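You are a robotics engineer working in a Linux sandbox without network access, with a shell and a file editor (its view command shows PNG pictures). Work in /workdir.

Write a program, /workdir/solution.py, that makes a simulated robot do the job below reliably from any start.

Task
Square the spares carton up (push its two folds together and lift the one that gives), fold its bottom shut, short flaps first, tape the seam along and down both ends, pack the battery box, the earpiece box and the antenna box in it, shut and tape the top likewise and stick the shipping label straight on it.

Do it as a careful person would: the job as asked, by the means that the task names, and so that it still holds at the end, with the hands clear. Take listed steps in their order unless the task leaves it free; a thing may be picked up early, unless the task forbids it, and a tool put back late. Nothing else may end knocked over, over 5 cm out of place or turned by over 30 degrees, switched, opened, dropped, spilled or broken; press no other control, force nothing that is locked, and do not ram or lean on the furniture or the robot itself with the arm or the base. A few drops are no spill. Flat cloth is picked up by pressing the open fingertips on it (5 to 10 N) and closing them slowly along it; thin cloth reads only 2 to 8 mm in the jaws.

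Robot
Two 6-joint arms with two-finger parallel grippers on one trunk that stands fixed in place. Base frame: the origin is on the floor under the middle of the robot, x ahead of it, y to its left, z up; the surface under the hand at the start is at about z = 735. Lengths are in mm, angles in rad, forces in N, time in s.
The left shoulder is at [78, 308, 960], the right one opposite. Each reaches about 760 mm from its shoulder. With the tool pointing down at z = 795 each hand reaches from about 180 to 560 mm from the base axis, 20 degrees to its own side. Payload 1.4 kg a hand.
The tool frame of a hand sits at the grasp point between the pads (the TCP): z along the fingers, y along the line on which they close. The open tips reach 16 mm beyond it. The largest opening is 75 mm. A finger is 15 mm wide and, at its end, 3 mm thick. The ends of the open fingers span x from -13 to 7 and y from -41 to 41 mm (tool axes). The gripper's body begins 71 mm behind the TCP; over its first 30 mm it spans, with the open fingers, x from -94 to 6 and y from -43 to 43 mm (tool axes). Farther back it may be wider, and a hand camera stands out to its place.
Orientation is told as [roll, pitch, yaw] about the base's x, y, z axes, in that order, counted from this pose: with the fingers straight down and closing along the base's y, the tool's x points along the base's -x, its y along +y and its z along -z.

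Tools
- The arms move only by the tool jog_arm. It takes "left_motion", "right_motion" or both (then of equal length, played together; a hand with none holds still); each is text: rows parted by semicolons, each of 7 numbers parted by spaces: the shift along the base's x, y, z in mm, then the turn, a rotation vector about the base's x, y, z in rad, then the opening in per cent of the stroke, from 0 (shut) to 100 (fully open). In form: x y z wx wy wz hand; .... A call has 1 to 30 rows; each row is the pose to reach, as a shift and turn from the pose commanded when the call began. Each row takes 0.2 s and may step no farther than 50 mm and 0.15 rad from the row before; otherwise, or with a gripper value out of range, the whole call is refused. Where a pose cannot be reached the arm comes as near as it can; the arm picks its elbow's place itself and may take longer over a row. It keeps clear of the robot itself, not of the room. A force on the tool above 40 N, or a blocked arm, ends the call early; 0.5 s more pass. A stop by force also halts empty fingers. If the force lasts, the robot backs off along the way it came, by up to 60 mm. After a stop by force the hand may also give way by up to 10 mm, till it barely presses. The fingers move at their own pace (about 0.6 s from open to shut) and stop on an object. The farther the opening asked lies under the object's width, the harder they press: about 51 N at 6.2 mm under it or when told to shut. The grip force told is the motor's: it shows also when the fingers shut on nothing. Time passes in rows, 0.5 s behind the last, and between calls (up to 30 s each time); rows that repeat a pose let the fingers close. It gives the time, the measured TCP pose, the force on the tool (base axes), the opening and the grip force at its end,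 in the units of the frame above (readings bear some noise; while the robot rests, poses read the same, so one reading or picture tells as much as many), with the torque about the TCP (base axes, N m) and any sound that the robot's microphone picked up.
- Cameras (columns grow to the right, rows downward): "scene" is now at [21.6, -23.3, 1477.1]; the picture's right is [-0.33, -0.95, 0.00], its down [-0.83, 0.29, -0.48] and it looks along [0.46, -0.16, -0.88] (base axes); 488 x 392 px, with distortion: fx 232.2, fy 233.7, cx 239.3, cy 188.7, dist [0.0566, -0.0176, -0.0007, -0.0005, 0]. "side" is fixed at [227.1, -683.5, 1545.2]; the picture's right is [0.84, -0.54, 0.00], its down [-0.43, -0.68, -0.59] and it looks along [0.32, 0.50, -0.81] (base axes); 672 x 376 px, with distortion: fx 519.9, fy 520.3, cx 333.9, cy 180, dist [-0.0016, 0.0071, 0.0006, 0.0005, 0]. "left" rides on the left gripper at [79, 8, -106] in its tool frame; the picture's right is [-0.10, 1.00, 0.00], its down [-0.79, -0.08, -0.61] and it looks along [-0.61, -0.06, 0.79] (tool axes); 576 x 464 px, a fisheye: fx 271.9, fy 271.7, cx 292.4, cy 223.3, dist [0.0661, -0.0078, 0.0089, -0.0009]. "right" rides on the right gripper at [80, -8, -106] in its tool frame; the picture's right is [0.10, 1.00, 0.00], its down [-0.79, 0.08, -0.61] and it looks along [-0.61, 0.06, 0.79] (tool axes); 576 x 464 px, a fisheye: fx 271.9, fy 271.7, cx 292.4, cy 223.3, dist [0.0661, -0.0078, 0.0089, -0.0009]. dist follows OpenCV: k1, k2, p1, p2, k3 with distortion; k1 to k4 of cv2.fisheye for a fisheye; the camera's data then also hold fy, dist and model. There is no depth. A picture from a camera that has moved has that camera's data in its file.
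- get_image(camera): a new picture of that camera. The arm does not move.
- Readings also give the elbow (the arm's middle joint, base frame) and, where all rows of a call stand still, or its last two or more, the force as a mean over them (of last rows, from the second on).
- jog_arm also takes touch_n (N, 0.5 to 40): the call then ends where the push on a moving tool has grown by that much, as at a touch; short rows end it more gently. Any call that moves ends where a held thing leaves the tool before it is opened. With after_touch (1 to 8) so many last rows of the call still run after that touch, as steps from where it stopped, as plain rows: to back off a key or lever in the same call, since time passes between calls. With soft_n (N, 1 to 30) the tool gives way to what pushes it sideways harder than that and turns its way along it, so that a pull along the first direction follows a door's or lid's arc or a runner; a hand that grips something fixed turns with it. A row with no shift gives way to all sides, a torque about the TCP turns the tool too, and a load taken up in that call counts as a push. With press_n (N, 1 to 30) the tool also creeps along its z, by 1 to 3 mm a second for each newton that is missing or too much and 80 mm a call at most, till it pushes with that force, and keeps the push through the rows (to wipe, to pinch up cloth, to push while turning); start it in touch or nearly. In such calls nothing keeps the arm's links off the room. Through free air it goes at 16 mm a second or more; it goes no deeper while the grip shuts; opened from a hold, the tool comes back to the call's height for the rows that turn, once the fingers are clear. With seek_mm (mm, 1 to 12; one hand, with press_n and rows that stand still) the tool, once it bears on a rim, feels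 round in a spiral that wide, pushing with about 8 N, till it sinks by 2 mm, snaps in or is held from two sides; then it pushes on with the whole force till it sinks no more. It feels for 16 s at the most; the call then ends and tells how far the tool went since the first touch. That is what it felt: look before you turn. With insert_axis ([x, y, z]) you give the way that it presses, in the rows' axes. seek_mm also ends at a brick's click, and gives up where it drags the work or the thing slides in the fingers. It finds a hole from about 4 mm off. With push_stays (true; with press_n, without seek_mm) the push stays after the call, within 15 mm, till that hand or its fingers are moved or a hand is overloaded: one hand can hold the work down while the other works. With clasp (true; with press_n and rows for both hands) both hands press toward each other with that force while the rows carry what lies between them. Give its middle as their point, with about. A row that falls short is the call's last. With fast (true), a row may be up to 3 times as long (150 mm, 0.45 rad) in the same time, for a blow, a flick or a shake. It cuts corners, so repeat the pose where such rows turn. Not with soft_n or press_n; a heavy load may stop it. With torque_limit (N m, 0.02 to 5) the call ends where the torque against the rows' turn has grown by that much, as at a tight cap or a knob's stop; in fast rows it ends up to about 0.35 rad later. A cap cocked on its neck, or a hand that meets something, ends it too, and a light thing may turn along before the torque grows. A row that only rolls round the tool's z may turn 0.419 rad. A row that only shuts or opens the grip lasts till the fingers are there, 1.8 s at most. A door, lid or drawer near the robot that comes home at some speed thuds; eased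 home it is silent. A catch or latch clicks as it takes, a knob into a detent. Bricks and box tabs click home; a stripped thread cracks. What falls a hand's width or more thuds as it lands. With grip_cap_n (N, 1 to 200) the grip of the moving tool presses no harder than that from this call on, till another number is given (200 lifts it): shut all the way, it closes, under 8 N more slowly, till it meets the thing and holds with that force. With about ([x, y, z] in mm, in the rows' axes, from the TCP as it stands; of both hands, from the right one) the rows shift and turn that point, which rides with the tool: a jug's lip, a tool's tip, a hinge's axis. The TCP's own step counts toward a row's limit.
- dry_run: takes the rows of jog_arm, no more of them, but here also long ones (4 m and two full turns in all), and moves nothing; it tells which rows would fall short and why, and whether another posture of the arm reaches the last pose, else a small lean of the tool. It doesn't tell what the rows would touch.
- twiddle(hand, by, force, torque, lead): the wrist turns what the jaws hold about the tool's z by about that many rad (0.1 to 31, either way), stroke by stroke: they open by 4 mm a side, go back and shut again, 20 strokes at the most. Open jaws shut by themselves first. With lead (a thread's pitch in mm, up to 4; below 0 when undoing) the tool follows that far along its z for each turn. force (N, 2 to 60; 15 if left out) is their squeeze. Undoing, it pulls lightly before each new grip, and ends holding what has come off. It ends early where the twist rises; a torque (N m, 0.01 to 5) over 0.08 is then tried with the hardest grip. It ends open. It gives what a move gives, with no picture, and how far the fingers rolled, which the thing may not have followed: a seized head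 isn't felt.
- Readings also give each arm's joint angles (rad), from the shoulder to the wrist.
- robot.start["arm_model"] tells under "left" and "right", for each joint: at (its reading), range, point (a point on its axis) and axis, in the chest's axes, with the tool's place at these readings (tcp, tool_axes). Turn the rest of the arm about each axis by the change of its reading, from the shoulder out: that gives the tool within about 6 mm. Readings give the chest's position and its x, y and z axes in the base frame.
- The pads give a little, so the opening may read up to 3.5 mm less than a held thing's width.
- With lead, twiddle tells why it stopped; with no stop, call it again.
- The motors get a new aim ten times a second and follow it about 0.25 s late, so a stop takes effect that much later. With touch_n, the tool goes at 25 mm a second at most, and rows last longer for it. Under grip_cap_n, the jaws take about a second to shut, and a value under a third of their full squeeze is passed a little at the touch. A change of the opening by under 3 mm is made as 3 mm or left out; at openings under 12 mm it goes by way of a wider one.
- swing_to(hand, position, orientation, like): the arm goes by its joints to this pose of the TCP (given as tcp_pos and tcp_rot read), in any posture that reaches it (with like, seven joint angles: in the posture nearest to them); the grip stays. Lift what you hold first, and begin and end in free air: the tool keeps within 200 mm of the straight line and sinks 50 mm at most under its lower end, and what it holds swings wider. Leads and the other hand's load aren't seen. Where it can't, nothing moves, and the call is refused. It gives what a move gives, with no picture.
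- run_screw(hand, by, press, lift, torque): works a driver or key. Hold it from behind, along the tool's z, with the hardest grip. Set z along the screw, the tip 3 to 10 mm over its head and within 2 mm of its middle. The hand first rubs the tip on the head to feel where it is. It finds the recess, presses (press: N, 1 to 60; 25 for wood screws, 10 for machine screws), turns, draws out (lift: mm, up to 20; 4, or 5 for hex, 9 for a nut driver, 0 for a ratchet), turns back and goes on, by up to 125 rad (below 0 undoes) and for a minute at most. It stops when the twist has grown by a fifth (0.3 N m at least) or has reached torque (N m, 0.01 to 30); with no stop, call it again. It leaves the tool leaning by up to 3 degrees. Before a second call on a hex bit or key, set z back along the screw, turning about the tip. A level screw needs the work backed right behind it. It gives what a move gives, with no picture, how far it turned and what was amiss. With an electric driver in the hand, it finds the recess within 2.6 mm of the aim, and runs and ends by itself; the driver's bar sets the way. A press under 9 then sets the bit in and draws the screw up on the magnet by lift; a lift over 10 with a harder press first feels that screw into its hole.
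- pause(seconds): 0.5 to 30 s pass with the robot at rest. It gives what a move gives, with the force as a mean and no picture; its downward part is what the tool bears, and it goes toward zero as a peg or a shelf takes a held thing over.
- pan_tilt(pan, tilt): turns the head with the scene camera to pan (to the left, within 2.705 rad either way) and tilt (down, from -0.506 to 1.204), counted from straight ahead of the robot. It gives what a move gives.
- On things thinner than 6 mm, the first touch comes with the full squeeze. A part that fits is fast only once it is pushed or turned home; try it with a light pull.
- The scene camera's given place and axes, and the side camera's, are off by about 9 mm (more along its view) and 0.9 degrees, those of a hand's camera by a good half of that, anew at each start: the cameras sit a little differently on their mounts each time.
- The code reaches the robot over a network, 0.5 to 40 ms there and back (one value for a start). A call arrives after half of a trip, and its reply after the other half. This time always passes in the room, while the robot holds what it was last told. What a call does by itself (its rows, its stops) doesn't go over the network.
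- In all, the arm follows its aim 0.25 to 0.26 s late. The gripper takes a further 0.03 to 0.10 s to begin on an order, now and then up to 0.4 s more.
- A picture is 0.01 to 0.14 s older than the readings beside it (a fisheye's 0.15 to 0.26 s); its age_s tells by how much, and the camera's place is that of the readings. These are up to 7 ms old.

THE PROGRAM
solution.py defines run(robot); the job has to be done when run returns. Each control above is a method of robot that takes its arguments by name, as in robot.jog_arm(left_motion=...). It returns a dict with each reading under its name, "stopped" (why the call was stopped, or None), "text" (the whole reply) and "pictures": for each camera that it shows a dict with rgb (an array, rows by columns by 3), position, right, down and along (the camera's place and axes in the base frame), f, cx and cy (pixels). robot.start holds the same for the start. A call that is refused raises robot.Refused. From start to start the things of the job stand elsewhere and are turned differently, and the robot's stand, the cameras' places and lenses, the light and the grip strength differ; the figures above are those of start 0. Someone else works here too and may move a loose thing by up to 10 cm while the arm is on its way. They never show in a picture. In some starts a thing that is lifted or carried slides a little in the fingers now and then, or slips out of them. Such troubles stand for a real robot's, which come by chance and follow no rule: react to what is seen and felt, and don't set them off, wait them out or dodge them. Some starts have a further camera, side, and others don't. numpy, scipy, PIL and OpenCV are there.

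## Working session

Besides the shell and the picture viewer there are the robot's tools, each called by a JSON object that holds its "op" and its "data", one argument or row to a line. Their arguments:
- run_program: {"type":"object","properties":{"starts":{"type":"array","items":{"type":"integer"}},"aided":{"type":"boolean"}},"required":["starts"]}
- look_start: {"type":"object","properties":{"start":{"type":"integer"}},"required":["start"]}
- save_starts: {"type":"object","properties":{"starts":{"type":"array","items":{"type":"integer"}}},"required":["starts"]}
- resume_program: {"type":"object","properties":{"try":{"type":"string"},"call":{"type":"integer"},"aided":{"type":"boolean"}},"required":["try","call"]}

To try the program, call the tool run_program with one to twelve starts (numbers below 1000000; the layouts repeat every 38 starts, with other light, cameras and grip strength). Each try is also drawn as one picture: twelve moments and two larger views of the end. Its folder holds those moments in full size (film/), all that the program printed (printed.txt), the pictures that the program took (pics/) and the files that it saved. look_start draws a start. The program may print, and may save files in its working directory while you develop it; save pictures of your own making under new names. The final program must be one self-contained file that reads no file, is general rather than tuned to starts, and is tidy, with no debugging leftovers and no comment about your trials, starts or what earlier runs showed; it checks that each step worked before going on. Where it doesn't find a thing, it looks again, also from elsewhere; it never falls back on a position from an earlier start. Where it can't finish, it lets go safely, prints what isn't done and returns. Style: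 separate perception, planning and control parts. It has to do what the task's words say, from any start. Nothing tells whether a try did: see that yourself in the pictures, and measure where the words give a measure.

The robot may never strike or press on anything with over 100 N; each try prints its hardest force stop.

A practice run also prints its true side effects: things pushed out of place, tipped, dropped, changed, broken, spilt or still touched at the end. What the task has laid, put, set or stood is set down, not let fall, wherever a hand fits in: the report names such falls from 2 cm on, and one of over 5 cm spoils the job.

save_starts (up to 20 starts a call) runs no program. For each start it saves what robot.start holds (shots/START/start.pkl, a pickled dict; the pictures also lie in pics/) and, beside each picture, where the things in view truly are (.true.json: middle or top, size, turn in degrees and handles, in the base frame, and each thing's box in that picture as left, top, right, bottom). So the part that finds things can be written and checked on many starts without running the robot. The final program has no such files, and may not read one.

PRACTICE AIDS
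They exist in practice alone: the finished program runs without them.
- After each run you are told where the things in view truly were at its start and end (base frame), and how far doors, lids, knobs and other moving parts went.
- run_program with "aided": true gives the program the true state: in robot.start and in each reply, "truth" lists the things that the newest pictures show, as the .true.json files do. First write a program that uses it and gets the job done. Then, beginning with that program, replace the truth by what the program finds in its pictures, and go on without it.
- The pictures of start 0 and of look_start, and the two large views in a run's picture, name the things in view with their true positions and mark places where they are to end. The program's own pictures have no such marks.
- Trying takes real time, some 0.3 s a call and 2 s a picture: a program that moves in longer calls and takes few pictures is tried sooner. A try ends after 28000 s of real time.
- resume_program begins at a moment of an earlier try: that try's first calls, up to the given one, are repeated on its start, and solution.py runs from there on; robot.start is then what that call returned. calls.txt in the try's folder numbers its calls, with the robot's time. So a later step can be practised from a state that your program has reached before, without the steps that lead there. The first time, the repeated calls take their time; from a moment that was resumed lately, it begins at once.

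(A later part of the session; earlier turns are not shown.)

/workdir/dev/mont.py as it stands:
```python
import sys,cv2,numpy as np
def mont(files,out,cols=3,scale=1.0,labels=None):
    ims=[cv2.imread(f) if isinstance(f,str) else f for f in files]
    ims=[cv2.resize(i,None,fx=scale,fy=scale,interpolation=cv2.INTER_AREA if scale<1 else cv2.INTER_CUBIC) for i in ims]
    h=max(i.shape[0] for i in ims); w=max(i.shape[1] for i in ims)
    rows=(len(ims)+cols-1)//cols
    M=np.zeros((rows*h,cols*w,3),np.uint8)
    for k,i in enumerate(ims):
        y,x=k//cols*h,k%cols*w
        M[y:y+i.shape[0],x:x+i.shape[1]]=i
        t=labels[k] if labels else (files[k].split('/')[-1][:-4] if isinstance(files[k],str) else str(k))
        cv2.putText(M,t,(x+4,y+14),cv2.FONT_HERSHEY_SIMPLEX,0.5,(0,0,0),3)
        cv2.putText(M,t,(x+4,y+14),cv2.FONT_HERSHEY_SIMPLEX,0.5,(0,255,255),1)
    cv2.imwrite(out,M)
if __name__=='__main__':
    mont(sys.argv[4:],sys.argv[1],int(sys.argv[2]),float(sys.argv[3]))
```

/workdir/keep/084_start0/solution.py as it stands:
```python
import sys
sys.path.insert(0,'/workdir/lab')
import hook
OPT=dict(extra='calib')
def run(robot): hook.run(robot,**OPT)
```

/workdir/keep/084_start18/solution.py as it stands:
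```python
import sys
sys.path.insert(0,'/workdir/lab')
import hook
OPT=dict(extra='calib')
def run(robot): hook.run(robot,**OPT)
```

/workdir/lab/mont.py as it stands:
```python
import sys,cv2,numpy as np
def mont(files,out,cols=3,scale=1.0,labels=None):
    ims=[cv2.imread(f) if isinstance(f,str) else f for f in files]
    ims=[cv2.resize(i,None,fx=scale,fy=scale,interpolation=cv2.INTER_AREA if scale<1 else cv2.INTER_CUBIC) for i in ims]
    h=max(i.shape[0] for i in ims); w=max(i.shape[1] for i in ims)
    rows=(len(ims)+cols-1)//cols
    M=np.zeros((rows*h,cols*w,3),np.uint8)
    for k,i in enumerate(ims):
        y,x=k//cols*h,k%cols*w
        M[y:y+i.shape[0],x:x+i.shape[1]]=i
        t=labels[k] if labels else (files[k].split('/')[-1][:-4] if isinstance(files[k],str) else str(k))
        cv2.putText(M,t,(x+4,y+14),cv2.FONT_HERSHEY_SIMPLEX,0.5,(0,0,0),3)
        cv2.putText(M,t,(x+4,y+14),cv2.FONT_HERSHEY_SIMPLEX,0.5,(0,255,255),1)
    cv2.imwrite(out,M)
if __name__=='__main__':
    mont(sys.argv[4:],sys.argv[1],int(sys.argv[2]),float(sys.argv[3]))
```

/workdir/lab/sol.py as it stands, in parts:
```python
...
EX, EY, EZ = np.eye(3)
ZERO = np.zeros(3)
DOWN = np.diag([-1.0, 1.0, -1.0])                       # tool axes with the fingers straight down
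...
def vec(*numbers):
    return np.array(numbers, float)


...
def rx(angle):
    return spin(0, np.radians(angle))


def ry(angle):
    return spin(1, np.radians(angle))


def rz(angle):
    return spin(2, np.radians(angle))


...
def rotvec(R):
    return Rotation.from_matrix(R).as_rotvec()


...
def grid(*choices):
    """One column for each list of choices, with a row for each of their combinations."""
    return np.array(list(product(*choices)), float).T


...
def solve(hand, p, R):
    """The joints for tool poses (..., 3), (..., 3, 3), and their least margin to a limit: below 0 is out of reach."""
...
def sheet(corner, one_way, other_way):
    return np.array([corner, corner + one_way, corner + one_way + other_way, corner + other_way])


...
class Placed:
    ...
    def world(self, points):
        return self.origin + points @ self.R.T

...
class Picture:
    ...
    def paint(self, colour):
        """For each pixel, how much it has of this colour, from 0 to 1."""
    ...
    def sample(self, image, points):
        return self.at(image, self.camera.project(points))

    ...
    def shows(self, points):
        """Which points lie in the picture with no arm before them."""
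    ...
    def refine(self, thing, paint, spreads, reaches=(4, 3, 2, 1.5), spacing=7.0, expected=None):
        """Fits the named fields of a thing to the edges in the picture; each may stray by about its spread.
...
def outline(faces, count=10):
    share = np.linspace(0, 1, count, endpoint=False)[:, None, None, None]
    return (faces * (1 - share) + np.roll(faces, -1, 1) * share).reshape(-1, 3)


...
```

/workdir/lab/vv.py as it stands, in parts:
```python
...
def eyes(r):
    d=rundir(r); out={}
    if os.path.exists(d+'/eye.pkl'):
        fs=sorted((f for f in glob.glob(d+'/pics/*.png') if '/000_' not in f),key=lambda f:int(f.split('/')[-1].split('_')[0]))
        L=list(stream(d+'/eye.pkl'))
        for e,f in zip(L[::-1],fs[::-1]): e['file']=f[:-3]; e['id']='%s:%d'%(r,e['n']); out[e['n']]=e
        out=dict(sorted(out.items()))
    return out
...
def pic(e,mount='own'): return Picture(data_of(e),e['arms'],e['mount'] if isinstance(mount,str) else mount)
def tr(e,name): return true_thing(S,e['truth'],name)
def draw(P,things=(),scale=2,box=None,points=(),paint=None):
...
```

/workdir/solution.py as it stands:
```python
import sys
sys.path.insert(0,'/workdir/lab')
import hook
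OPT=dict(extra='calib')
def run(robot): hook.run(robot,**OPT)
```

```bash
cd /workdir && cat src/planning.py | tail -n +341
```

```text
    p, R = tips - TIP * R[:, None, :, 2], np.repeat(R[:, None], 3, 1)
    middles, radii = arm_balls('left', solve('left', p[:, -1], R[:, -1])[0], tool_balls(grip))
    radii = radii + np.r_[[45] * 9, [25] * 2, [8] * (len(radii) - 11)]
    other = taping_way(carton, [], stations).balls(tool_balls(30, gun_balls(TAPING_GRASP)))
    limit = np.minimum((other.gap(middles) - radii).min(-1) / 30, room_ease('left', p, R, HAND_BALLS, [carton.body()])) + 0.5
    return best_way('left', p, R, tool_balls(grip), obstacles, limit, liking)


def seam_holding_way(carton, obstacles):
    """Open fingers hold one long flap each, while the tape is started."""
    along, tilt = grid((-78, -70), (55, 60, 65))
    return holding_way(carton, np.c_[along, 0 * along, 0 * along + 10], carton.R @ attitude(tilt, 0), 100, TAPING[:5],
                       obstacles, -np.abs(tilt - 60) / 20)


def side_holding_way(carton, obstacles):
    """Shut fingers bear on the back of the top, so that the carton stands the roller's push on its left end."""
    along, tilt, toward = grid((-45, -30, -10, 10, 40), (60, 70, 78), range(-120, -30, 10))
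    return holding_way(carton, np.c_[along, 0 * along + 66, 0 * along + 10], attitude(tilt, toward), 0, TAPING[6:],
                       obstacles, -np.abs(along + 30) / 200)


# ----------------------------------------------------------------------------------------------------------------------
# Turning the carton over

TALL_HALF = vec(HALF_LONG, HALF_WIDE, 92.5)             # with one end's flaps folded and the other's straight
CLASP = vec(0, -66, 72.5)                               # from its middle to the line that the fingertips clasp
ROLLING = (  # the roll, the share of the way, the shift along b, the height over the table, the downward push
    (0, 0, 0, 0, 0), (12, 0, 0, 0, 0), (25, 0, 0, 0, 0), (40, 0.2, 0, 3, 0), (56, 0.6, 0, 14, 0), (56, 1, -40, 10, 0),
    (57, 1, -35, 0, 0), (66, 1, -5, 0, 0), (78, 1, 5, 0, 0.5), (90, 1, 0, 0, 1.5), (90, 1, 0, 0, 4), (100, 1, 27, 0, 4),
    (110, 1, 54, 0, 4), (120, 1, 80, 0, 3), (135, 1, 112, 0, 1), (150, 1, 132, 0, 0), (165, 1, 142, 0, 0),
    (180, 1, 144, 0, 0.5))
HAND_CORNERS = np.c_[np.r_[grid((-94, -44, 6), (-43, 43), (-71, -101)).T, vec((99, 0, -106), (79, -25, -100), (79, 25, -100))],
                     np.zeros(15)]


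def rolling_blocks(carton, goal):
    """The carton at each row of ROLLING."""
    start, end = carton.at(0, CLASP[1]) * vec(1, 1, 0), goal.at(0, -78) * vec(1, 1, 0)
    blocks = []
    for roll, share, shift, up, _ in ROLLING:
        axes = carton.toward(goal, share).R @ rx(-roll)
        height = TABLE + up + np.abs(axes[2]) @ TALL_HALF
        clasped = start + (end - start) * share + shift * goal.b
        blocks.append(Block((clasped - axes @ CLASP) * vec(1, 1, 0) + height * EZ, axes, TALL_HALF))
    return blocks


def clasping_way(hand, blocks, obstacles):
    """Shut fingers press on an end wall with their flank, which grips, while the carton rolls between them."""
    inward = TOWARD_MIDDLE[hand] * EX
    pitch, reach, roll = grid(range(-90, 91, 6), (0.48, 0.53, 0.58, 0.63), (-20, -10, 0, 10, 20, 160, 170, 180, 190, 200))
    held = rx(pitch) @ attitude(np.degrees(np.arcsin(reach)), heading(inward), roll + 90)
    held = held[(np.abs(inward @ held)[:, 1] > 0.77) | (held[:, 2, 2] < -0.75)]
    R = np.stack([frame(EZ, block.R[:, 0]) @ held for block in blocks])
    p = np.array([block.middle + block.R @ (CLASP - 126 * inward) for block in blocks])[:, None] - 13 * R[..., 2]
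    limit = [2 * room_ease(hand, p[i, :, None], R[i, :, None], HAND_CORNERS, [block]) for i, block in enumerate(blocks)]
    return gliding_way(hand, p, R, lowered(obstacles, 12), np.array(limit))


# ----------------------------------------------------------------------------------------------------------------------
# Packing

GRASP_TILT, ENTRY_TILT, GRIP_HEIGHT = 33.0, 48.0, 11.0
GRIP_OFFSET = {'battery box': 30.0, 'earpiece box': 20.0, 'antenna box': 40.0}  # from a box's middle to the fingertips
LANES = {'battery box': -34.0, 'earpiece box': 34.0, 'antenna box': 0.0}        # across the carton


def box_grasps(box, shifts):
    """For each shift of the box, two ways round: the poses over it and on it, as (2 n, 2, 3) and (2 n, 2, 3, 3)."""
    yaws = box.yaw + np.tile((0, 180), len(shifts))
    tips = box.at(0, 0, GRIP_HEIGHT) + np.repeat(shifts, 2, 0) + GRIP_OFFSET[box.name] * rz(yaws)[:, :, 0]
    R = np.repeat(attitude(GRASP_TILT, yaws)[:, None], 2, 1)
    return tips[:, None] + vec(70, 0)[:, None] * EZ - TIP * R[..., 2], R


def grasping_way(box, obstacles):
    return best_way('left', *box_grasps(box, ZERO[None]), tool_balls(100), lowered(obstacles, 14))


def packing_aim(carton, along, across, z, grip=None, push=None):
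    """The left fingertips in or over the open carton; the hand is steep inside it and tilts to reach high over it."""
    R = carton.R @ attitude(np.interp(z, (800, 965), (GRASP_TILT, ENTRY_TILT)), 0)
    return tip_aim(carton.at(along, across, z - carton.rim), R, grip, push)


def packing_way(carton, obstacles):
    stations = ((55, 0, 965), (55, 0, 880), (55, 0, 800), (35, -34, 755), (35, 34, 755))
    return way_through('left', [packing_aim(carton, *s) for s in stations], tool_balls(60), lowered(obstacles, 14))


# ----------------------------------------------------------------------------------------------------------------------
# Labelling

LABEL_LANE, LABEL_GRIP = 43.0, -40.0                    # across the carton's top; the fingertips along the label
PEELING = (  # the fingertips along the label and above it, and the change of the hand's tilt
    (-85, 5, 0), (-60, -4, 0), (LABEL_GRIP, -4, 0), (-55, -1, -1), (-80, 4, -4), (-110, 11, -7), (-140, 26, -10),
    (-140, 96, -10))
LAYING = (  # the fingertips along the carton and above its rim, and the hand's tilt
    (-30, 110, 72), (-30, 65, 72), (-33, 50, 72), (-37, 35, 70), (-40, 22, 66), (LABEL_GRIP, 12, 62),
    (LABEL_GRIP, 16, 62), (-62, 21, 62), (-120, 36, 62))


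def labelling_ways(feeder, carton, obstacles):
    """The ways through PEELING and LAYING for one hold on the label, with the jaws closing up and down."""
    ways = []
    for tilt, askew, roll in product((70, 75, 80), (0, -12, 12, -24, 24, -36, 36), (90, -90)):
        along, up, change = np.transpose(PEELING)
        tips = feeder.world(np.c_[along, 0 * along, FEEDER_TOP - TABLE + up])[None]
        R = feeder.R @ attitude(tilt + change, askew, roll)
        peeling = tip_way('left', tips, R, tool_balls(30), obstacles + [carton.body()])
        along, up, tilts = np.transpose(LAYING)
        tips = carton.world(np.c_[along, 0 * along + LABEL_LANE, up])[None]
        laying = tip_way('left', tips, carton.R @ attitude(tilts, askew, roll), SHUT_HAND, obstacles + feeder.blocks())
        liking = min(peeling.score, laying.score, 0.5) - abs(askew) / 200 - (tilt - 70) / 100 + 0.01 * (roll > 0)
        ways.append((liking, peeling, laying))
    return max(ways, key=lambda way: way[0])[1:]


# ======================================================================================================================
# Planning: where on the table each step is done
# ======================================================================================================================

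ENOUGH = 0.45


def choose(candidates, scores):
    """The first candidate whose scores are all good enough, or else the one whose worst score is best."""
    best, best_score = None, -np.inf
    for candidate in candidates:
        score = ENOUGH
        for part in scores(candidate):
            score = min(score, part)
            if score <= best_score:
                break
        else:
            best, best_score = candidate, score
            if score >= ENOUGH:
                break
    return best


def around(thing, xs, ys, yaws, weight=5.0):
    """The thing with these shifts and turns, the least changed first."""
    changes = sorted(product(xs, ys, yaws), key=lambda change: norm(vec(*change) * vec(1, 1, weight)))
    return [replace(thing, x=thing.x + x, y=thing.y + y, yaw=thing.yaw + yaw) for x, y, yaw in changes]


def outline(faces, count=10):
    share = np.linspace(0, 1, count, endpoint=False)[:, None, None, None]
    return (faces * (1 - share) + np.roll(faces, -1, 1) * share).reshape(-1, 3)


def room(things, blocks):
    """The least gap between these things and the blocks."""
    points = np.concatenate([outline(thing.faces()) for thing in things])
    return min((block.gap(points).min() for block in blocks), default=999.0)


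def swept(*stops):
    return [a.toward(b, share) for a, b in zip(stops, stops[1:]) for share in (0.25, 0.5, 0.75, 1)]


class Layout:
    """The spots for the steps, chosen for the arms' reach and for the things that must stay where they are."""

    def __init__(self, table, fixed, gun, flat):
        self.table, self.fixed, self.home, self.start = table, fixed, gun, flat
        self.back = choose(around(gun, (0, -12, -24), (0, 8, 16), (0, -6, -12, -18), 2), self.back_scores)
        shifts = range(-60, 181, 20), range(-20, 221, 20)
        near = around(Gun(table.x + 170, table.y - 890, 42), *shifts, (-9, -5, 0, 8))
        self.ready = choose(near, self.ready_scores)
        self.aside = choose([self.ready] + around(replace(near[0], yaw=15), *shifts, (-15, 0, 15)), self.aside_scores)
        self.fixed = fixed + self.aside.blocks()
        usual = Tube(450, min(-110, table.y - 440), -90)
        near = around(usual, range(-45, 121, 15), range(-100, 101, 20), (-10, -5, 0, 10))
        self.flat = choose([flat] * (abs(flat.yaw + 90) < 12) + near, self.flat_scores)
        self.stop = self.next_stop(flat)
        self.fixed += self.ready.blocks()
        aside = np.clip(table.y - 300, -75, 0)          # where the boxes have little room, the work moves right
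        shifts, turns = (range(-40, 121, 20), range(-120, 61, 15)), (-10, -5, 0, 5)
        self.standing = choose(around(Carton(450, -120 + 0.7 * aside, -57), *shifts, turns), self.standing_scores)
        usual = Carton(430, -115, -60, RIM_UPRIGHT)
        self.packing = choose(around(usual, *shifts, (-12, -6, 0, 6, 12)), self.packing_scores)
        self.rolling, self.taping = Carton(460, -120 + 0.7 * aside, -56).shut(), {}
        for rim in (RIM_BOTTOM_UP, RIM_UPRIGHT):
            usual = Carton(490, -145 + 0.5 * aside, -41, rim)
            near = around(usual, range(-80, 41, 20), range(-100, 61, 20), range(-20, 11, 5))
            self.taping[rim] = choose(near, self.taping_scores)
        self.rolling = choose(around(self.rolling, *shifts, turns), self.rolling_scores)

    @property
    def obstacles(self):
        return self.fixed + self.table.blocks()

    def back_scores(self, gun):
        yield gun_moving_way(gun, gun, self.obstacles).score + 0.15

    def gun_scores(self, gun):
        yield (self.table.inside(gun.at(*Gun.BALANCE)) - 70) / 60
        yield room([self.home.toward(gun, share) for share in (0.5, 1)], self.fixed) / 40
        yield gun_moving_way(gun, gun, self.obstacles).score + 0.1
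        yield gun_moving_way(self.back, gun, self.obstacles).score + 0.35

    def ready_scores(self, gun):
        yield gun_way(gun, self.obstacles).score + 0.05
        yield from self.gun_scores(gun)

    def aside_scores(self, gun):
        yield room([gun], self.start.blocks()) / 40
        yield from self.gun_scores(gun)

    def flat_scores(self, tube):
        yield (self.table.inside(np.array([tube.at(-150), tube.at(320)])).min() - 50) / 60
        yield room([tube, replace(tube, angle=135)], self.fixed) / 40
        yield from (way.score for way in squaring_ways(tube, self.obstacles))
        standing = Carton(max(450, self.table.x + 90), min(-120, tube.y + 30), -57)
        yield tipping_way(tube.shifted((-10, 10)), standing, self.obstacles).score + 0.15

    def carton_scores(self, carton):
        yield (self.table.inside(carton.origin) - 55) / 70
        yield room([carton], self.fixed) / 50

    def short_flap_scores(self, carton):
        yield short_folding_way(replace(carton, right=85), 'left', self.obstacles).score + 0.15
        yield short_folding_way(carton, 'right', self.obstacles).score + 0.15

    def standing_scores(self, carton):
        yield from self.carton_scores(carton)
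        yield from self.short_flap_scores(carton)
        yield tipping_way(self.flat, carton, self.obstacles).score + 0.2
        yield towing_way(carton, carton, self.obstacles).score

    def taping_scores(self, carton):
        yield from self.carton_scores(carton)
        yield room([carton], self.home.blocks()) / 50
        yield taping_way(carton, self.obstacles).score + 0.1
        yield seam_holding_way(carton, self.obstacles).score + 0.1
        yield side_holding_way(carton, self.obstacles).score + 0.1
        yield towing_way(carton, carton, self.obstacles).score + 0.1
        yield from (long_folding_way(carton, side, self.obstacles).score + 0.15 for side in LONG_FLAPS)

    def packing_scores(self, carton):
        yield from self.carton_scores(carton)
        yield (self.table.inside(carton.at(HALF_LONG, -165)) + 10) / 60
        yield packing_way(carton, self.obstacles).score + 0.1
        yield from self.short_flap_scores(carton)
        blocks = rolling_blocks(Carton(0, 0, 0).put(carton), carton)[5::3]
        yield room(blocks, self.fixed) / 50
        yield from (clasping_way(hand, blocks, self.obstacles).score + 0.2 for hand in HANDS)

    def rolling_scores(self, carton):
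        yield from self.carton_scores(carton)
        blocks = rolling_blocks(carton, self.packing)[:6]
        yield room(blocks, self.fixed) / 50
        yield from (clasping_way(hand, blocks[::2], self.obstacles).score + 0.2 for hand in HANDS)
        ways = shut_dragging_ways(self.taping[RIM_BOTTOM_UP], carton, self.obstacles)
        yield from (way.score + 0.2 for way in ways.values())

    def next_stop(self, flat):
        """Where to drag the flat carton next: to its spot, or half way if it would turn far or brush something."""
        def scores(stop):
            yield (self.table.inside(stop.at(Tube.WALL / 2)) - 60) / 60
            yield (room(swept(flat, stop, self.flat), self.fixed) + 10) / 40

        if abs(wrapped(flat.yaw - self.flat.yaw)) < 45 and room(swept(flat, self.flat), self.fixed) > 0:
            return self.flat
        return choose(around(flat.toward(self.flat, 0.5), range(-120, 41, 20), range(-60, 91, 30), [0]), scores)

    def keep_out(self):
        """The room that the carton and the left fingers take up low over the table, all through the job."""
        spots = [self.standing, self.taping[RIM_BOTTOM_UP], self.rolling, self.packing, self.taping[RIM_UPRIGHT]]
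        cartons = [carton.body() for carton in [self.standing] + swept(*spots)]
        tubes = [tube.blocks()[0] for tube in swept(self.start, self.stop, self.flat)]
        leaning = [self.flat.block((-50, 0, 20), (100, Tube.HALF_DEEP, 20))]
        fingers = [squaring_ways(self.flat, self.obstacles)[0].balls(SHUT_HAND, -14),
                   self.packing.block((-135, 45, -80), (20, 40, 20))]
        return cartons + tubes + leaning + fingers + rolling_blocks(self.rolling, self.packing)[::2]


def box_gaps(box, shifts, obstacles):
    """The least gap between the box and the obstacles, for each shift of the box."""
    rim = outline(box.faces()[5:], 5)
    points = np.r_[rim, rim - box.size[2] * EZ] + shifts[..., None, :]
    return np.min([obstacle.gap(points).min(-1) for obstacle in obstacles], 0)


def parking_places(box, keep_out, obstacles, table):
    """The best shifts of a box, with their costs: out of the way, on the table, within reach and not far."""
    shifts = grid(range(-360, 301, 15), range(-120, 301, 15), [0]).T
    shifts = shifts[(table.inside(box.origin + shifts) > 30) | ~shifts.any(-1)]
    grasp = ease('left', *box_grasps(box, shifts), tool_balls(100), lowered(obstacles, 14)).reshape(-1, 2).max(-1)
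    passing = box_gaps(box, shifts[:, None] * np.linspace(0.15, 1, 6)[:, None], obstacles).min(-1)
    moved = shifts.any(-1)
    lacks = (np.maximum(14 + 14 * moved - box_gaps(box, shifts, keep_out), 0) + np.maximum(8 - passing, 0) * moved
             + 100 * np.maximum(0.25 + 0.2 * moved - grasp, 0))
    costs = norm(shifts) + 100 * moved + 20 * lacks
    best = np.argsort(costs)[:90]
    return shifts[best], costs[best]


def parking_moves(boxes, keep_out, obstacles, table):
    """The boxes that have to be dragged aside, each with its goal, in an order that keeps them off one another."""
    shifts, costs = zip(*(parking_places(box, keep_out, obstacles, table) for box in boxes))
    shares = np.linspace(0.15, 1, 6)[:, None]

    def spread(values, *axes):
        return np.expand_dims(values.T if axes[0] > axes[-1] else values, tuple(set(range(len(boxes))) - set(axes)))

    def hindrance(i, j):
        """For box i moving before box j."""
        first = box_gaps(boxes[i], shifts[i][:, None] * shares, boxes[j].blocks()).min(-1)
        second = box_gaps(boxes[j], shifts[j][:, None] * shares - shifts[i][:, None, None], boxes[i].blocks())
        wanted = 24 + 10 * (shifts[i].any(-1)[:, None] | shifts[j].any(-1))
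        lacks = np.maximum(8 - first, 0)[:, None] + np.maximum(8 - second.min(-1), 0) + np.maximum(wanted - second[..., -1], 0)
        return spread(20 * lacks, i, j)

    numbers = range(len(boxes))
    hindrances = {pair: hindrance(*pair) for pair in permutations(numbers, 2)}
    alone = sum(spread(costs[i], i) for i in numbers)
    totals = {order: alone + sum(hindrances[pair] for pair in combinations(order, 2)) for order in permutations(numbers)}
    order = min(totals, key=lambda order: totals[order].min())
    picks = np.unravel_index(totals[order].argmin(), alone.shape)
    return [(boxes[i], boxes[i].shifted(shifts[i][picks[i]])) for i in order if shifts[i][picks[i]].any()]
```

```bash
cd /workdir && cat lab/build.py lab/hook.py lab/extras.py lab/vv.py lab/lg.sh; ls lab; ls runs | tail -12; ls runs/084_start18
```

```text
"""python3 lab/build.py [final|dev] [TRY CALL]  -> lab/sol.py and solution.py"""
import sys,re,os
parts='geometry things perception planning control eyes job'.split()
text='\n\n'.join(re.sub(r'^from (%s) import \*\n'%'|'.join(parts),'',open(f'/workdir/src/{p}.py').read(),flags=re.M).strip('\n')+'\n' for p in parts)
open('/workdir/lab/sol.py','w').write(text)
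a=sys.argv[1:]
if a and a[0]=='final': open('/workdir/solution.py','w').write(text)
elif a and a[0]=='dev':
    open('/workdir/solution.py','w').write(f"import sys\nsys.path.insert(0,'/workdir/lab')\nimport hook\nOPT=dict({','.join(a[1:])})\ndef run(robot): hook.run(robot,**OPT)\n")
print(len(text.split('\n')),'lines;',sum(len(l)>120 for l in text.split('\n')),'long')
import pickle,os,sys,time,traceback,glob,io,numpy as np
import sol as S
from tru import *
np.set_printoptions(precision=1,suppress=True,linewidth=200)
_f=None
def log(*a):
    global _f
    if _f is None: _f=open('log.txt','a')
    print(*a,file=_f,flush=True)
KNOWN=('stops so far','stopped','text','t','truth','pictures','chest position','chest axes','head pan, tilt')
def caller():
    f=sys._getframe(2); names=[]
    while f:
        if type(f.f_locals.get('self')).__name__ in('Job','Taping') and f.f_code.co_name not in('repeat','<lambda>'): names.append(f.f_code.co_name)
        f=f.f_back
    return '<'.join(names[:2])
class Spy:
    def __init__(s,robot):
        s._r=robot; s.start=robot.start; s.Refused=robot.Refused; s.n=0; s.T={}; s.all={}; s.hist=open('hist.pkl','ab'); s.said=''; s.job=None; s.t=0; s.heard=''
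        s._t(robot.start)
    def _t(s,r):
        if r.get('truth'): s.T={t['name']:t for t in r['truth']}; s.all.update(s.T)
    def __getattr__(s,name):
        f=getattr(s._r,name)
        def g(**kw):
            s.n+=1; who=caller()
            try: r=f(**kw)
            except s.Refused as e:
                log('#%d %s REFUSED %s'%(s.n,name,e)); raise
            s._t(r); s.t=r.get('t',s.t)
            pickle.dump((s.n,name,kw,{k:v for k,v in r.items() if k not in('pictures','text')},who),s.hist); s.hist.flush()
            if name=='get_image': log('#%d'%s.n,who,'pic',kw['camera']); return r
            if name=='pan_tilt': return r
            hs=[h for h in S.HANDS if h+'_motion' in kw or kw.get('hand')==h]
            ex={k:v for k,v in r.items() if k not in KNOWN and not any(k==h+x for h in S.HANDS for x in('_tcp_pos','_tcp_rot','_wrist_force','_torque','_width','_grip_force','_joint angles','_elbow','_mean force'," joints allow a turn about the tool's z of"))}
            now=show(true_carton(S,s.T)) if s.T else ''
            log('#%d t%.0f'%(s.n,s.t),who,name if name!='jog_arm' else '',*['%s%s F%s w%.1f'%(h[0].upper(),np.array(r[h+'_tcp_pos']).round().astype(int),np.array(r[h+'_wrist_force']).round().astype(int),r[h+'_width']) for h in hs],'STOP '+str(r['stopped']) if r.get('stopped') else '',ex or '','| '+now if now!=s.said else '')
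            s.said=now
            return r
        return g
class P(pickle.Pickler):
    def persistent_id(s,o): return 'robot' if isinstance(o,Spy) else None
def records(run,robot=None):
    class U(pickle.Unpickler):
        def persistent_load(s,k): return robot
    f=open(glob.glob('/workdir/runs/'+run+'*')[0]+'/keep.pkl','rb')
    while True:
        try: yield U(f).load()
        except EOFError: return
S.Job0=S.Job
class Stop(BaseException): pass
def run(robot,resume=None,upto=99,extra=None,fallback=True,fine=None,turns=999):
    spy=Spy(robot); first=0; t0=time.time()
    if resume:
        n,first,job=[k for k in records(resume[0],spy) if k[0]==resume[1]][-1]; spy.n=n
        if 'left_tcp_pos' in robot.start: job.arms.state=robot.start
    else: job=S.Job(spy)
    spy.job=job; eyes=open('eye.pkl','ab')
    said=[]
    def say(*a):
        log('!!',*a); said.append(a[0][:40])
        if len(said)<4: print('#%d'%spy.n,' '.join(a)[:90])
        if said[-3:]==[said[-1]]*3: raise Stop
    S.print=say
    find,picture,hand_picture=S.Eyes.find,S.Eyes.picture,S.Eyes.hand_picture
    def find2(s,name,*a,**k):
        try: t=find(s,name,*a,**k)
        except S.Failed:
            t=true_thing(S,spy.all,name)
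            if not fallback or t is None or isinstance(t,str): raise
            if isinstance(t,S.Carton): t=S.replace(t,skew=0,**{f:getattr(s.arms.things[name],f,0) for f in S.SIDES if getattr(t,f)==-99})
            s.arms.things[name]=t; log('!! FALLBACK',name)
        log('   SEE',name,show(t),'| true',show(true_thing(S,spy.T,name))); return t
    def keep(f,cam):
        def g(s,*a,**k):
            p=f(s,*a,**k); pickle.dump(dict(n=spy.n,cam=cam or a[0],who=caller(),arms=p.arms,mount=None if cam is None else s.mount,things=dict(s.arms.things),truth=spy.T,
               state={k:v for k,v in s.arms.state.items() if k not in('pictures','text','truth')},grasp=job.grasp),eyes); eyes.flush(); return p
        return g
    S.Eyes.find,S.Eyes.picture,S.Eyes.hand_picture=find2,keep(picture,'scene'),keep(hand_picture,None)
    import extras; extras.patch(S,spy,job,log)
    if fine: extras.fine(S,spy,log,*fine)
    count=[0]
    if extra: return getattr(extras,extra)(S,spy,job,log)
    plan=job.plan; keepf=open('keep.pkl','ab')
    def wrap(i,what,step):
        def g():
            count[0]+=1
            if i>upto or count[0]>turns: raise Stop
            P(keepf).dump((spy.n,i,job)); keepf.flush()
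            log('== %d %s @%d t%.0f cpu%.0f real%.0f'%(i,what,spy.n,spy.t,time.process_time(),time.time()-t0)); return step()
        return g
    steps=[(what,wrap(i,what,step),turns) for i,(what,step,turns) in enumerate(plan())][first:]
    S.Job.plan=lambda s:steps
    class J:
        def __new__(c,r): return job
    S.Job=J
    job.__class__=S.Job0; S.Job0.__qualname__='Job0'
    try: S.run(spy)
    except Stop: pass
    except Exception: log(traceback.format_exc()); print(traceback.format_exc()[-700:])
    if robot.__class__.__name__!='Fake': robot.pan_tilt(pan=2.6,tilt=0)
    log('== END @%d t%.0f cpu%.0f real%.0f'%(spy.n,spy.t,time.process_time(),time.time()-t0))
from tru import *
def patch(S,spy,job,log):
    def find_roller(picture,carton,expected):
        K=true_carton(S,spy.T); g=gun_pose(S,spy.T,carton)
        if g is None: return expected
        log('   ROLLER read',carton.local(expected),'true',*g)
        seen=carton.world(g[0])
        return seen+(carton.origin-K.origin)*[1,1,0] if isinstance(K,S.Carton) else seen
    S.find_roller=find_roller
    move=S.Taping.move
    def move2(s,*a,**k):
        move(s,*a,**k); K=true_carton(S,spy.T); g=gun_pose(S,spy.T,K if isinstance(K,S.Carton) else s.carton)
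        log('      aim',a[-1],'read',s.roller().round(),'F',(s.arms.force('right')@s.carton.R).round(),'true',*([x.round() for x in g] if g else []))
    S.Taping.move=move2
def fine(S,spy,log,who,cam=None):
    """split the go calls of a Job method into one call an aim"""
    import sys
    go=S.Arms.go
    def go2(s,step=25.0,turn=0.1,rise=4.0,cap=None,**hands):
        if sys._getframe(1).f_code.co_name not in who: return go(s,step,turn,rise,cap,**hands)
        ways={h:[w] if isinstance(w,S.Aim) else list(w) for h,w in hands.items()}
        for i in range(max(map(len,ways.values()))):
            go(s,step,turn,rise,cap,**{h:w[min(i,len(w)-1)] for h,w in ways.items()})
            if cam: spy.job.eyes.picture() if cam=='scene' else spy.job.eyes.hand_picture(cam)
    S.Arms.go=go2
def calib(S,spy,job,log):
    job.survey(); A=job.arms; rng=np.random.default_rng(1); mid=job.carton.at(85)
    for h in S.HANDS:
        k=0
        while k<14:
            R=S.attitude(rng.uniform(0,65),rng.uniform(-100,60),rng.uniform(-130,130)); tip=S.vec(rng.uniform(380,540),rng.uniform(-200,60)-180*(h=='right'),rng.uniform(830,1000))
            a=S.tip_aim(tip,R,0); cam=a.p+R@[79,0,-106]; look=R@[-.61,0,.79]
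            if S.unit(mid-cam)@look<0.8 or S.way_through(h,[a],S.SHUT_HAND,job.around(h)).score<0.6: continue
            try: A.travel(h,a)
            except S.Failed: continue
            k+=1; job.eyes.picture(); job.eyes.hand_picture(h)
        A.rest([h])
"""viewing runs"""
import sys,glob,json,pickle,os,io
sys.path.insert(0,'/workdir/lab')
import sol as S
from sol import *
from tru import *
from mont import mont
np.set_printoptions(precision=1,suppress=True,linewidth=200)
def rundir(r):
    a,*b=str(r).split('/'); return glob.glob('/workdir/runs/%03d_start%s'%(int(a),b[0] if b else '*'))[0]
def stream(f):
    f=open(f,'rb')
    while True:
        try: yield pickle.load(f)
        except EOFError: return
def eyes(r):
    d=rundir(r); out={}
    if os.path.exists(d+'/eye.pkl'):
        fs=sorted((f for f in glob.glob(d+'/pics/*.png') if '/000_' not in f),key=lambda f:int(f.split('/')[-1].split('_')[0]))
        L=list(stream(d+'/eye.pkl'))
        for e,f in zip(L[::-1],fs[::-1]): e['file']=f[:-3]; e['id']='%s:%d'%(r,e['n']); out[e['n']]=e
        out=dict(sorted(out.items()))
    return out
def data_of(e):
    f=e['file']; j=json.load(open(f+'json')); j['rgb']=cv2.imread(f+'png')[...,::-1].copy(); return j
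def pic(e,mount='own'): return Picture(data_of(e),e['arms'],e['mount'] if isinstance(mount,str) else mount)
def tr(e,name): return true_thing(S,e['truth'],name)
def draw(P,things=(),scale=2,box=None,points=(),paint=None):
    im=P.rgb.astype(np.uint8)[...,::-1] if paint is None else np.dstack([(255*np.clip(paint,0,1)).astype(np.uint8)]*3)
    im=cv2.resize(im,None,fx=scale,fy=scale,interpolation=cv2.INTER_CUBIC)
    dot=lambda p,c,r=4:cv2.circle(im,tuple((((p+.5)*scale-.5)*4).round().astype(int).tolist()),r,c,-1,cv2.LINE_AA,2)
    for t in things:
        if t is None or isinstance(t,str): continue
        F=t.faces(); (f,c,s),ac,ol=P.edges(F,7.); px=P.camera.project(F[f,c]*(1-s)+F[f,(c+1)%4]*s)
        for p,o in zip(px,ol): dot(p,(0,255,0) if o else (255,255,0))
    for p in points: dot(P.camera.project(np.array(p)),(255,0,255),6)
    if box is not None:
        if len(box)==2:
            c=P.camera.project(np.array(box[0])); r=box[1]; box=(c[0]-r,c[1]-r,c[0]+r,c[1]+r)
        x0,y0,x1,y1=[int(max(v,0)*scale) for v in box]; im=im[y0:y1,x0:x1]
    return im
def shot(i,cam='scene'):
    st=pickle.load(open(f'/workdir/shots/{i}/start.pkl','rb')); return st['pictures'][cam],st
if __name__=='__main__':
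    E=eyes(sys.argv[1]); ns=[int(x) for x in sys.argv[4:]]
    mont([draw(pic(E[n]),[t for k,t in E[n]['things'].items()],float(sys.argv[3])) for n in ns],'/tmp/v.png',int(sys.argv[2]),1,['%d %s'%(n,E[n]['who']) for n in ns])
def arms_of(st):
    A=Arms.__new__(Arms); A.state=st; A.loads=dict.fromkeys(HANDS,Load()); return A.balls(HANDS,13)
def shot_truth(i,cam='scene'): return {t['name']:t for t in json.load(open(glob.glob(f'/workdir/shots/{i}/pics/*{cam}.true.json')[0]))['things']}
#!/bin/bash
# lg.sh RUN[/START] [from] [to] : log without pictures
r=${1%%/*}; s='*'; [[ $1 == */* ]] && s=${1##*/}
awk -v a=${2:-0} -v b=${3:-99999} '/^#[0-9]/{n=substr($1,2)+0} n>=a&&n<=b' /workdir/runs/$(printf %03d $((10#$r)))_start$s/log.txt | grep -v " pic \|see_boxes  \|^#[0-9]* t[0-9]* see_[a-z<_]*  [LR]" | sed 's/  */ /g; s/\[ /[/g; s/ w0.0//g; s/<[a-z_]* / /' | cut -c1-${W:-150}
__pycache__
build.py
crop.py
ed.py
extras.py
fake.py
hook.py
lay.py
lays.py
laytest.py
lg.sh
mont.py
sol.py
tips.py
tru.py
vv.py
082_start0
082_start1
082_start18
082_start2
082_start27
082_start3
083_start1
083_start14
083_start18
083_start27
084_start0
084_start18
calls.txt
eye.pkl
film
film.png
hist.pkl
log.txt
pics
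printed.txt
solution.py
```

```bash
cd /workdir && mkdir -p tmp && cat > tmp/cal1.py <<'E'
import sys
from vv import *
@dataclass(frozen=True)
class Apparent:
    shape: np.ndarray
    origin: np.ndarray
    x: float = 0.0
    y: float = 0.0
    z: float = 0.0
    roll: float = 0.0
    pitch: float = 0.0
    yaw: float = 0.0
    @property
    def turn(self): return rz(self.yaw) @ ry(self.pitch) @ rx(self.roll)
    def faces(self): return self.origin + (self.shape - self.origin + vec(self.x, self.y, self.z)) @ self.turn.T
def fit(P,flat):
    cam=P.camera; brown=P.paint('brown')
    ring=lambda d: flat.world(outline(sheet(vec(-120-d,-136-d,10),(410+2*d)*EX,(272+2*d)*EY)[None],24))-cam.position
    a=Apparent(flat.faces(),cam.position)
    best=ZERO
    for step,d in((2,10),(0.7,5)):
        ang=best+grid(*[np.arange(-5,6)*step]*3).T
        T=np.swapaxes(rz(ang[:,2])@ry(ang[:,1])@rx(ang[:,0]),1,2)
        i,o=cam.position+ring(-d)@T,cam.position+ring(d)@T
        sc=((P.sample(brown,i)-P.sample(brown,o))*P.shows(o)).sum(1)
        best=ang[sc.argmax()]
    a=replace(a,roll=best[0],pitch=best[1],yaw=best[2])
    return P.refine(a,brown,dict(x=15,y=15,z=15,roll=4,pitch=4,yaw=4),(14,10,8,6,4,3,2,1.5),6.0)
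if __name__=='__main__':
  for r in sys.argv[1:]:
    E=eyes(r); ims=[]; out=[]
    flat=[tr(e,'carton') for e in E.values() if e['cam']=='scene'][3]
    for n,e in E.items():
        if e['cam']=='scene': continue
        P=pic(e); a,shown,f=fit(P,flat); h=e['cam']; st=e['state']
        p=vec(*st[h+'_tcp_pos']); R=Rotation.from_euler('xyz',st[h+'_tcp_rot']).as_matrix()@DOWN
        c=P.camera.position; c2=c-vec(a.x,a.y,a.z); T=a.turn.T
        p2=c2+T@(p-c); R2=T@R
        q,q2=solve(h,p,R)[0],solve(h,p2,R2)[0]
        print(n,h[0],shown,'%.2f'%f,'dp',p2-p,'dr',np.degrees(rotvec(T)),'dq',np.degrees(q2-q),'q',q)
        out.append((h,p,R,p2,R2,shown,f))
        ims.append(draw(P,[a],0.5))
    pickle.dump(out,open('tmp/cal_%s.pkl'%r.replace('/','_'),'wb'))
    mont(ims,'/tmp/v.png',7,1,['']*len(ims))
E
export OMP_NUM_THREADS=1 PYTHONPATH=$PYTHONPATH:lab; python3 lab/build.py; time python3 tmp/cal1.py 84/0 84/18
```

```text
2297 lines; 20 longTraceback (most recent call last):
  File "/workdir/tmp/cal1.py", line 35, in <module>
    P=pic(e); a,shown,f=fit(P,flat); h=e['cam']; st=e['state']
                        ~~~^^^^^^^^
  File "/workdir/tmp/cal1.py", line 19, in fit
    a=Apparent(flat.faces(),cam.position)
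               ^^^^^^^^^^
AttributeError: 'NoneType' object has no attribute 'faces'

real	0m0.471s
user	0m0.389s
sys	0m0.057s
```

```bash
cd /workdir && cat lab/tru.py | head -70; export OMP_NUM_THREADS=1 PYTHONPATH=$PYTHONPATH:lab; python3 -c "
from vv import *
E=eyes('84/0')
for n,e in list(E.items())[:14]: print(n,e['cam'],list(e['truth'])[:4],e['things'].get('carton'))
"
```

```text
"""truth -> my things"""
import numpy as np
def true_carton(S,T):
    c=T.get('spares carton')
    if not c: return None
    if c['tilt']<25:
        ang=next((T[k]['now'] for k in('spares carton left wall','spares carton right wall') if k in T),-1)
        return S.Tube(*c['centre'][:2],c['yaw'],ang)
    if c['tilt']<80: return 'tilt %d w %s'%(c['tilt'],[T[k]['now'] for k in('spares carton left wall','spares carton right wall') if k in T][:1])
    p=np.array(c['centre']); yaw=S.wrapped(c['yaw']+45,180)-45; b=S.rz(yaw)[:,1]
    bw=T.get('spares carton back wall')
    if bw: mid=(p+bw['centre'])/2
    else:
        o=[np.array(t.get('pivot',t.get('centre'))) for k,t in T.items() if k.startswith('spares carton ') and 'flap' in k and 'front' not in k]
        if not o: return 'wall %s %s'%(c['centre'],c['yaw'])
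        mid=p+b*86.5*np.sign((np.mean(o,0)-p)@b)
    K=S.Carton(mid[0],mid[1],yaw,S.RIM_BOTTOM_UP if p[2]>830 else S.RIM_UPRIGHT,0,-99,-99,-99,-99); f={}
    for k,t in T.items():
        if k.startswith('spares carton ') and 'flap' in k and 'pivot' in t and t['pivot'][2]>p[2]+20:
            l=K.local(np.array(t['pivot'])); f[max(S.SIDES,key=lambda s:S.SIDES[s]@(l/[123,88,1]))]=t['now']
    sk=next((T[k]['now'] for k in('spares carton left wall','spares carton right wall') if k in T),90)
    return S.replace(K,skew=sk-90,**f)
def true_thing(S,T,name):
    if name=='carton': return true_carton(S,T)
    k={'gun':'red tape gun','feeder':'shipping label','label':'shipping label'}.get(name,name); t=T.get(k)
    if not t or 'centre' not in t: return None
    x,y,z=t['centre']; yaw=t.get('yaw',0)
    if name=='gun': return S.Gun(x,y,yaw)
    if name=='feeder': return S.Feeder(x,y,S.wrapped(yaw+90))
    if name=='label': return S.Label(x,y,S.wrapped(yaw+90),z)
    if name=='leaflet': return S.Leaflet(x-96,y,yaw+90)
    if name in S.BOX_SIZES: return S.Box(x,y,yaw,name,z-S.BOX_SIZES[name][2]/2)
def show(t):
    if t is None or isinstance(t,str): return str(t)
    n=type(t).__name__; s='%.0f %.0f %.1f'%(t.x,t.y,t.yaw)
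    if n=='Tube': s+=' <%.1f'%t.angle
    if n=='Carton': s+=' %s sk%.1f LRFB %s'%('B' if t.rim>900 else 'U',t.skew,' '.join('?' if v==-99 else '%.0f'%v for v in(t.left,t.right,t.front,t.back)))
    return s
def gun_pose(S,T,K):
    """true roller place in carton axes and (lean, tau, psi)"""
    from scipy.optimize import least_squares
    t=T.get('red tape gun')
    if not t or 'handles' not in t: return None
    c=K.local(np.array(t['centre'])); h=(np.array(t['handles'][0])-t['centre'])@K.R
    Gof=lambda x:S.rz(x[2])@S.rx(x[1])@np.column_stack([(S.sin(x[0]),0,-S.cos(x[0])),(S.cos(x[0]),0,S.sin(x[0])),(0,-1,0)])
    def res(x):
        G=Gof(x); return np.r_[(G@[-93,-17,0]-h)/.4,(np.degrees(np.arccos(G[2,2]))-t['tilt'])/.3,S.wrapped(S.heading(G[:,0])+K.yaw-t['yaw'])/.3]
    x=min((least_squares(res,(35,k,0)) for k in(-3,3)),key=lambda r:r.cost).x
    return c+Gof(x)@S.Gun.ROLLER,x
6 scene ['battery box', 'spares carton inside', 'earpiece box', 'antenna box'] None
8 scene ['battery box', 'spares carton inside', 'earpiece box', 'antenna box'] None
10 scene ['battery box', 'spares carton inside', 'earpiece box', 'antenna box'] None
11 scene ['battery box', 'spares carton inside', 'earpiece box', 'antenna box'] None
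12 scene ['battery box', 'spares carton inside', 'earpiece box', 'antenna box'] None
13 scene ['battery box', 'spares carton inside', 'earpiece box', 'antenna box'] None
14 scene ['battery box', 'spares carton inside', 'earpiece box', 'antenna box'] None
15 scene ['battery box', 'spares carton inside', 'earpiece box', 'antenna box'] None
16 scene ['battery box', 'spares carton inside', 'earpiece box', 'antenna box'] Tube(x=498.40656935501266, y=-189.98376078588248, yaw=-90.15450741673816, angle=2.0)
17 scene ['battery box', 'spares carton inside', 'earpiece box', 'antenna box'] Tube(x=498.40656935501266, y=-189.98376078588248, yaw=-90.15450741673816, angle=2.0)
18 scene ['battery box', 'spares carton inside', 'earpiece box', 'antenna box'] Tube(x=498.40656935501266, y=-189.98376078588248, yaw=-90.15450741673816, angle=2.0)
20 scene ['battery box', 'spares carton inside', 'earpiece box', 'antenna box'] Tube(x=498.40656935501266, y=-189.98376078588248, yaw=-90.15450741673816, angle=2.0)
21 left ['spares carton', 'battery box', 'spares carton inside', 'earpiece box'] Tube(x=498.40656935501266, y=-189.98376078588248, yaw=-90.15450741673816, angle=2.0)
23 scene ['spares carton', 'battery box', 'spares carton inside', 'earpiece box'] Tube(x=498.40656935501266, y=-189.98376078588248, yaw=-90.15450741673816, angle=2.0)
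```

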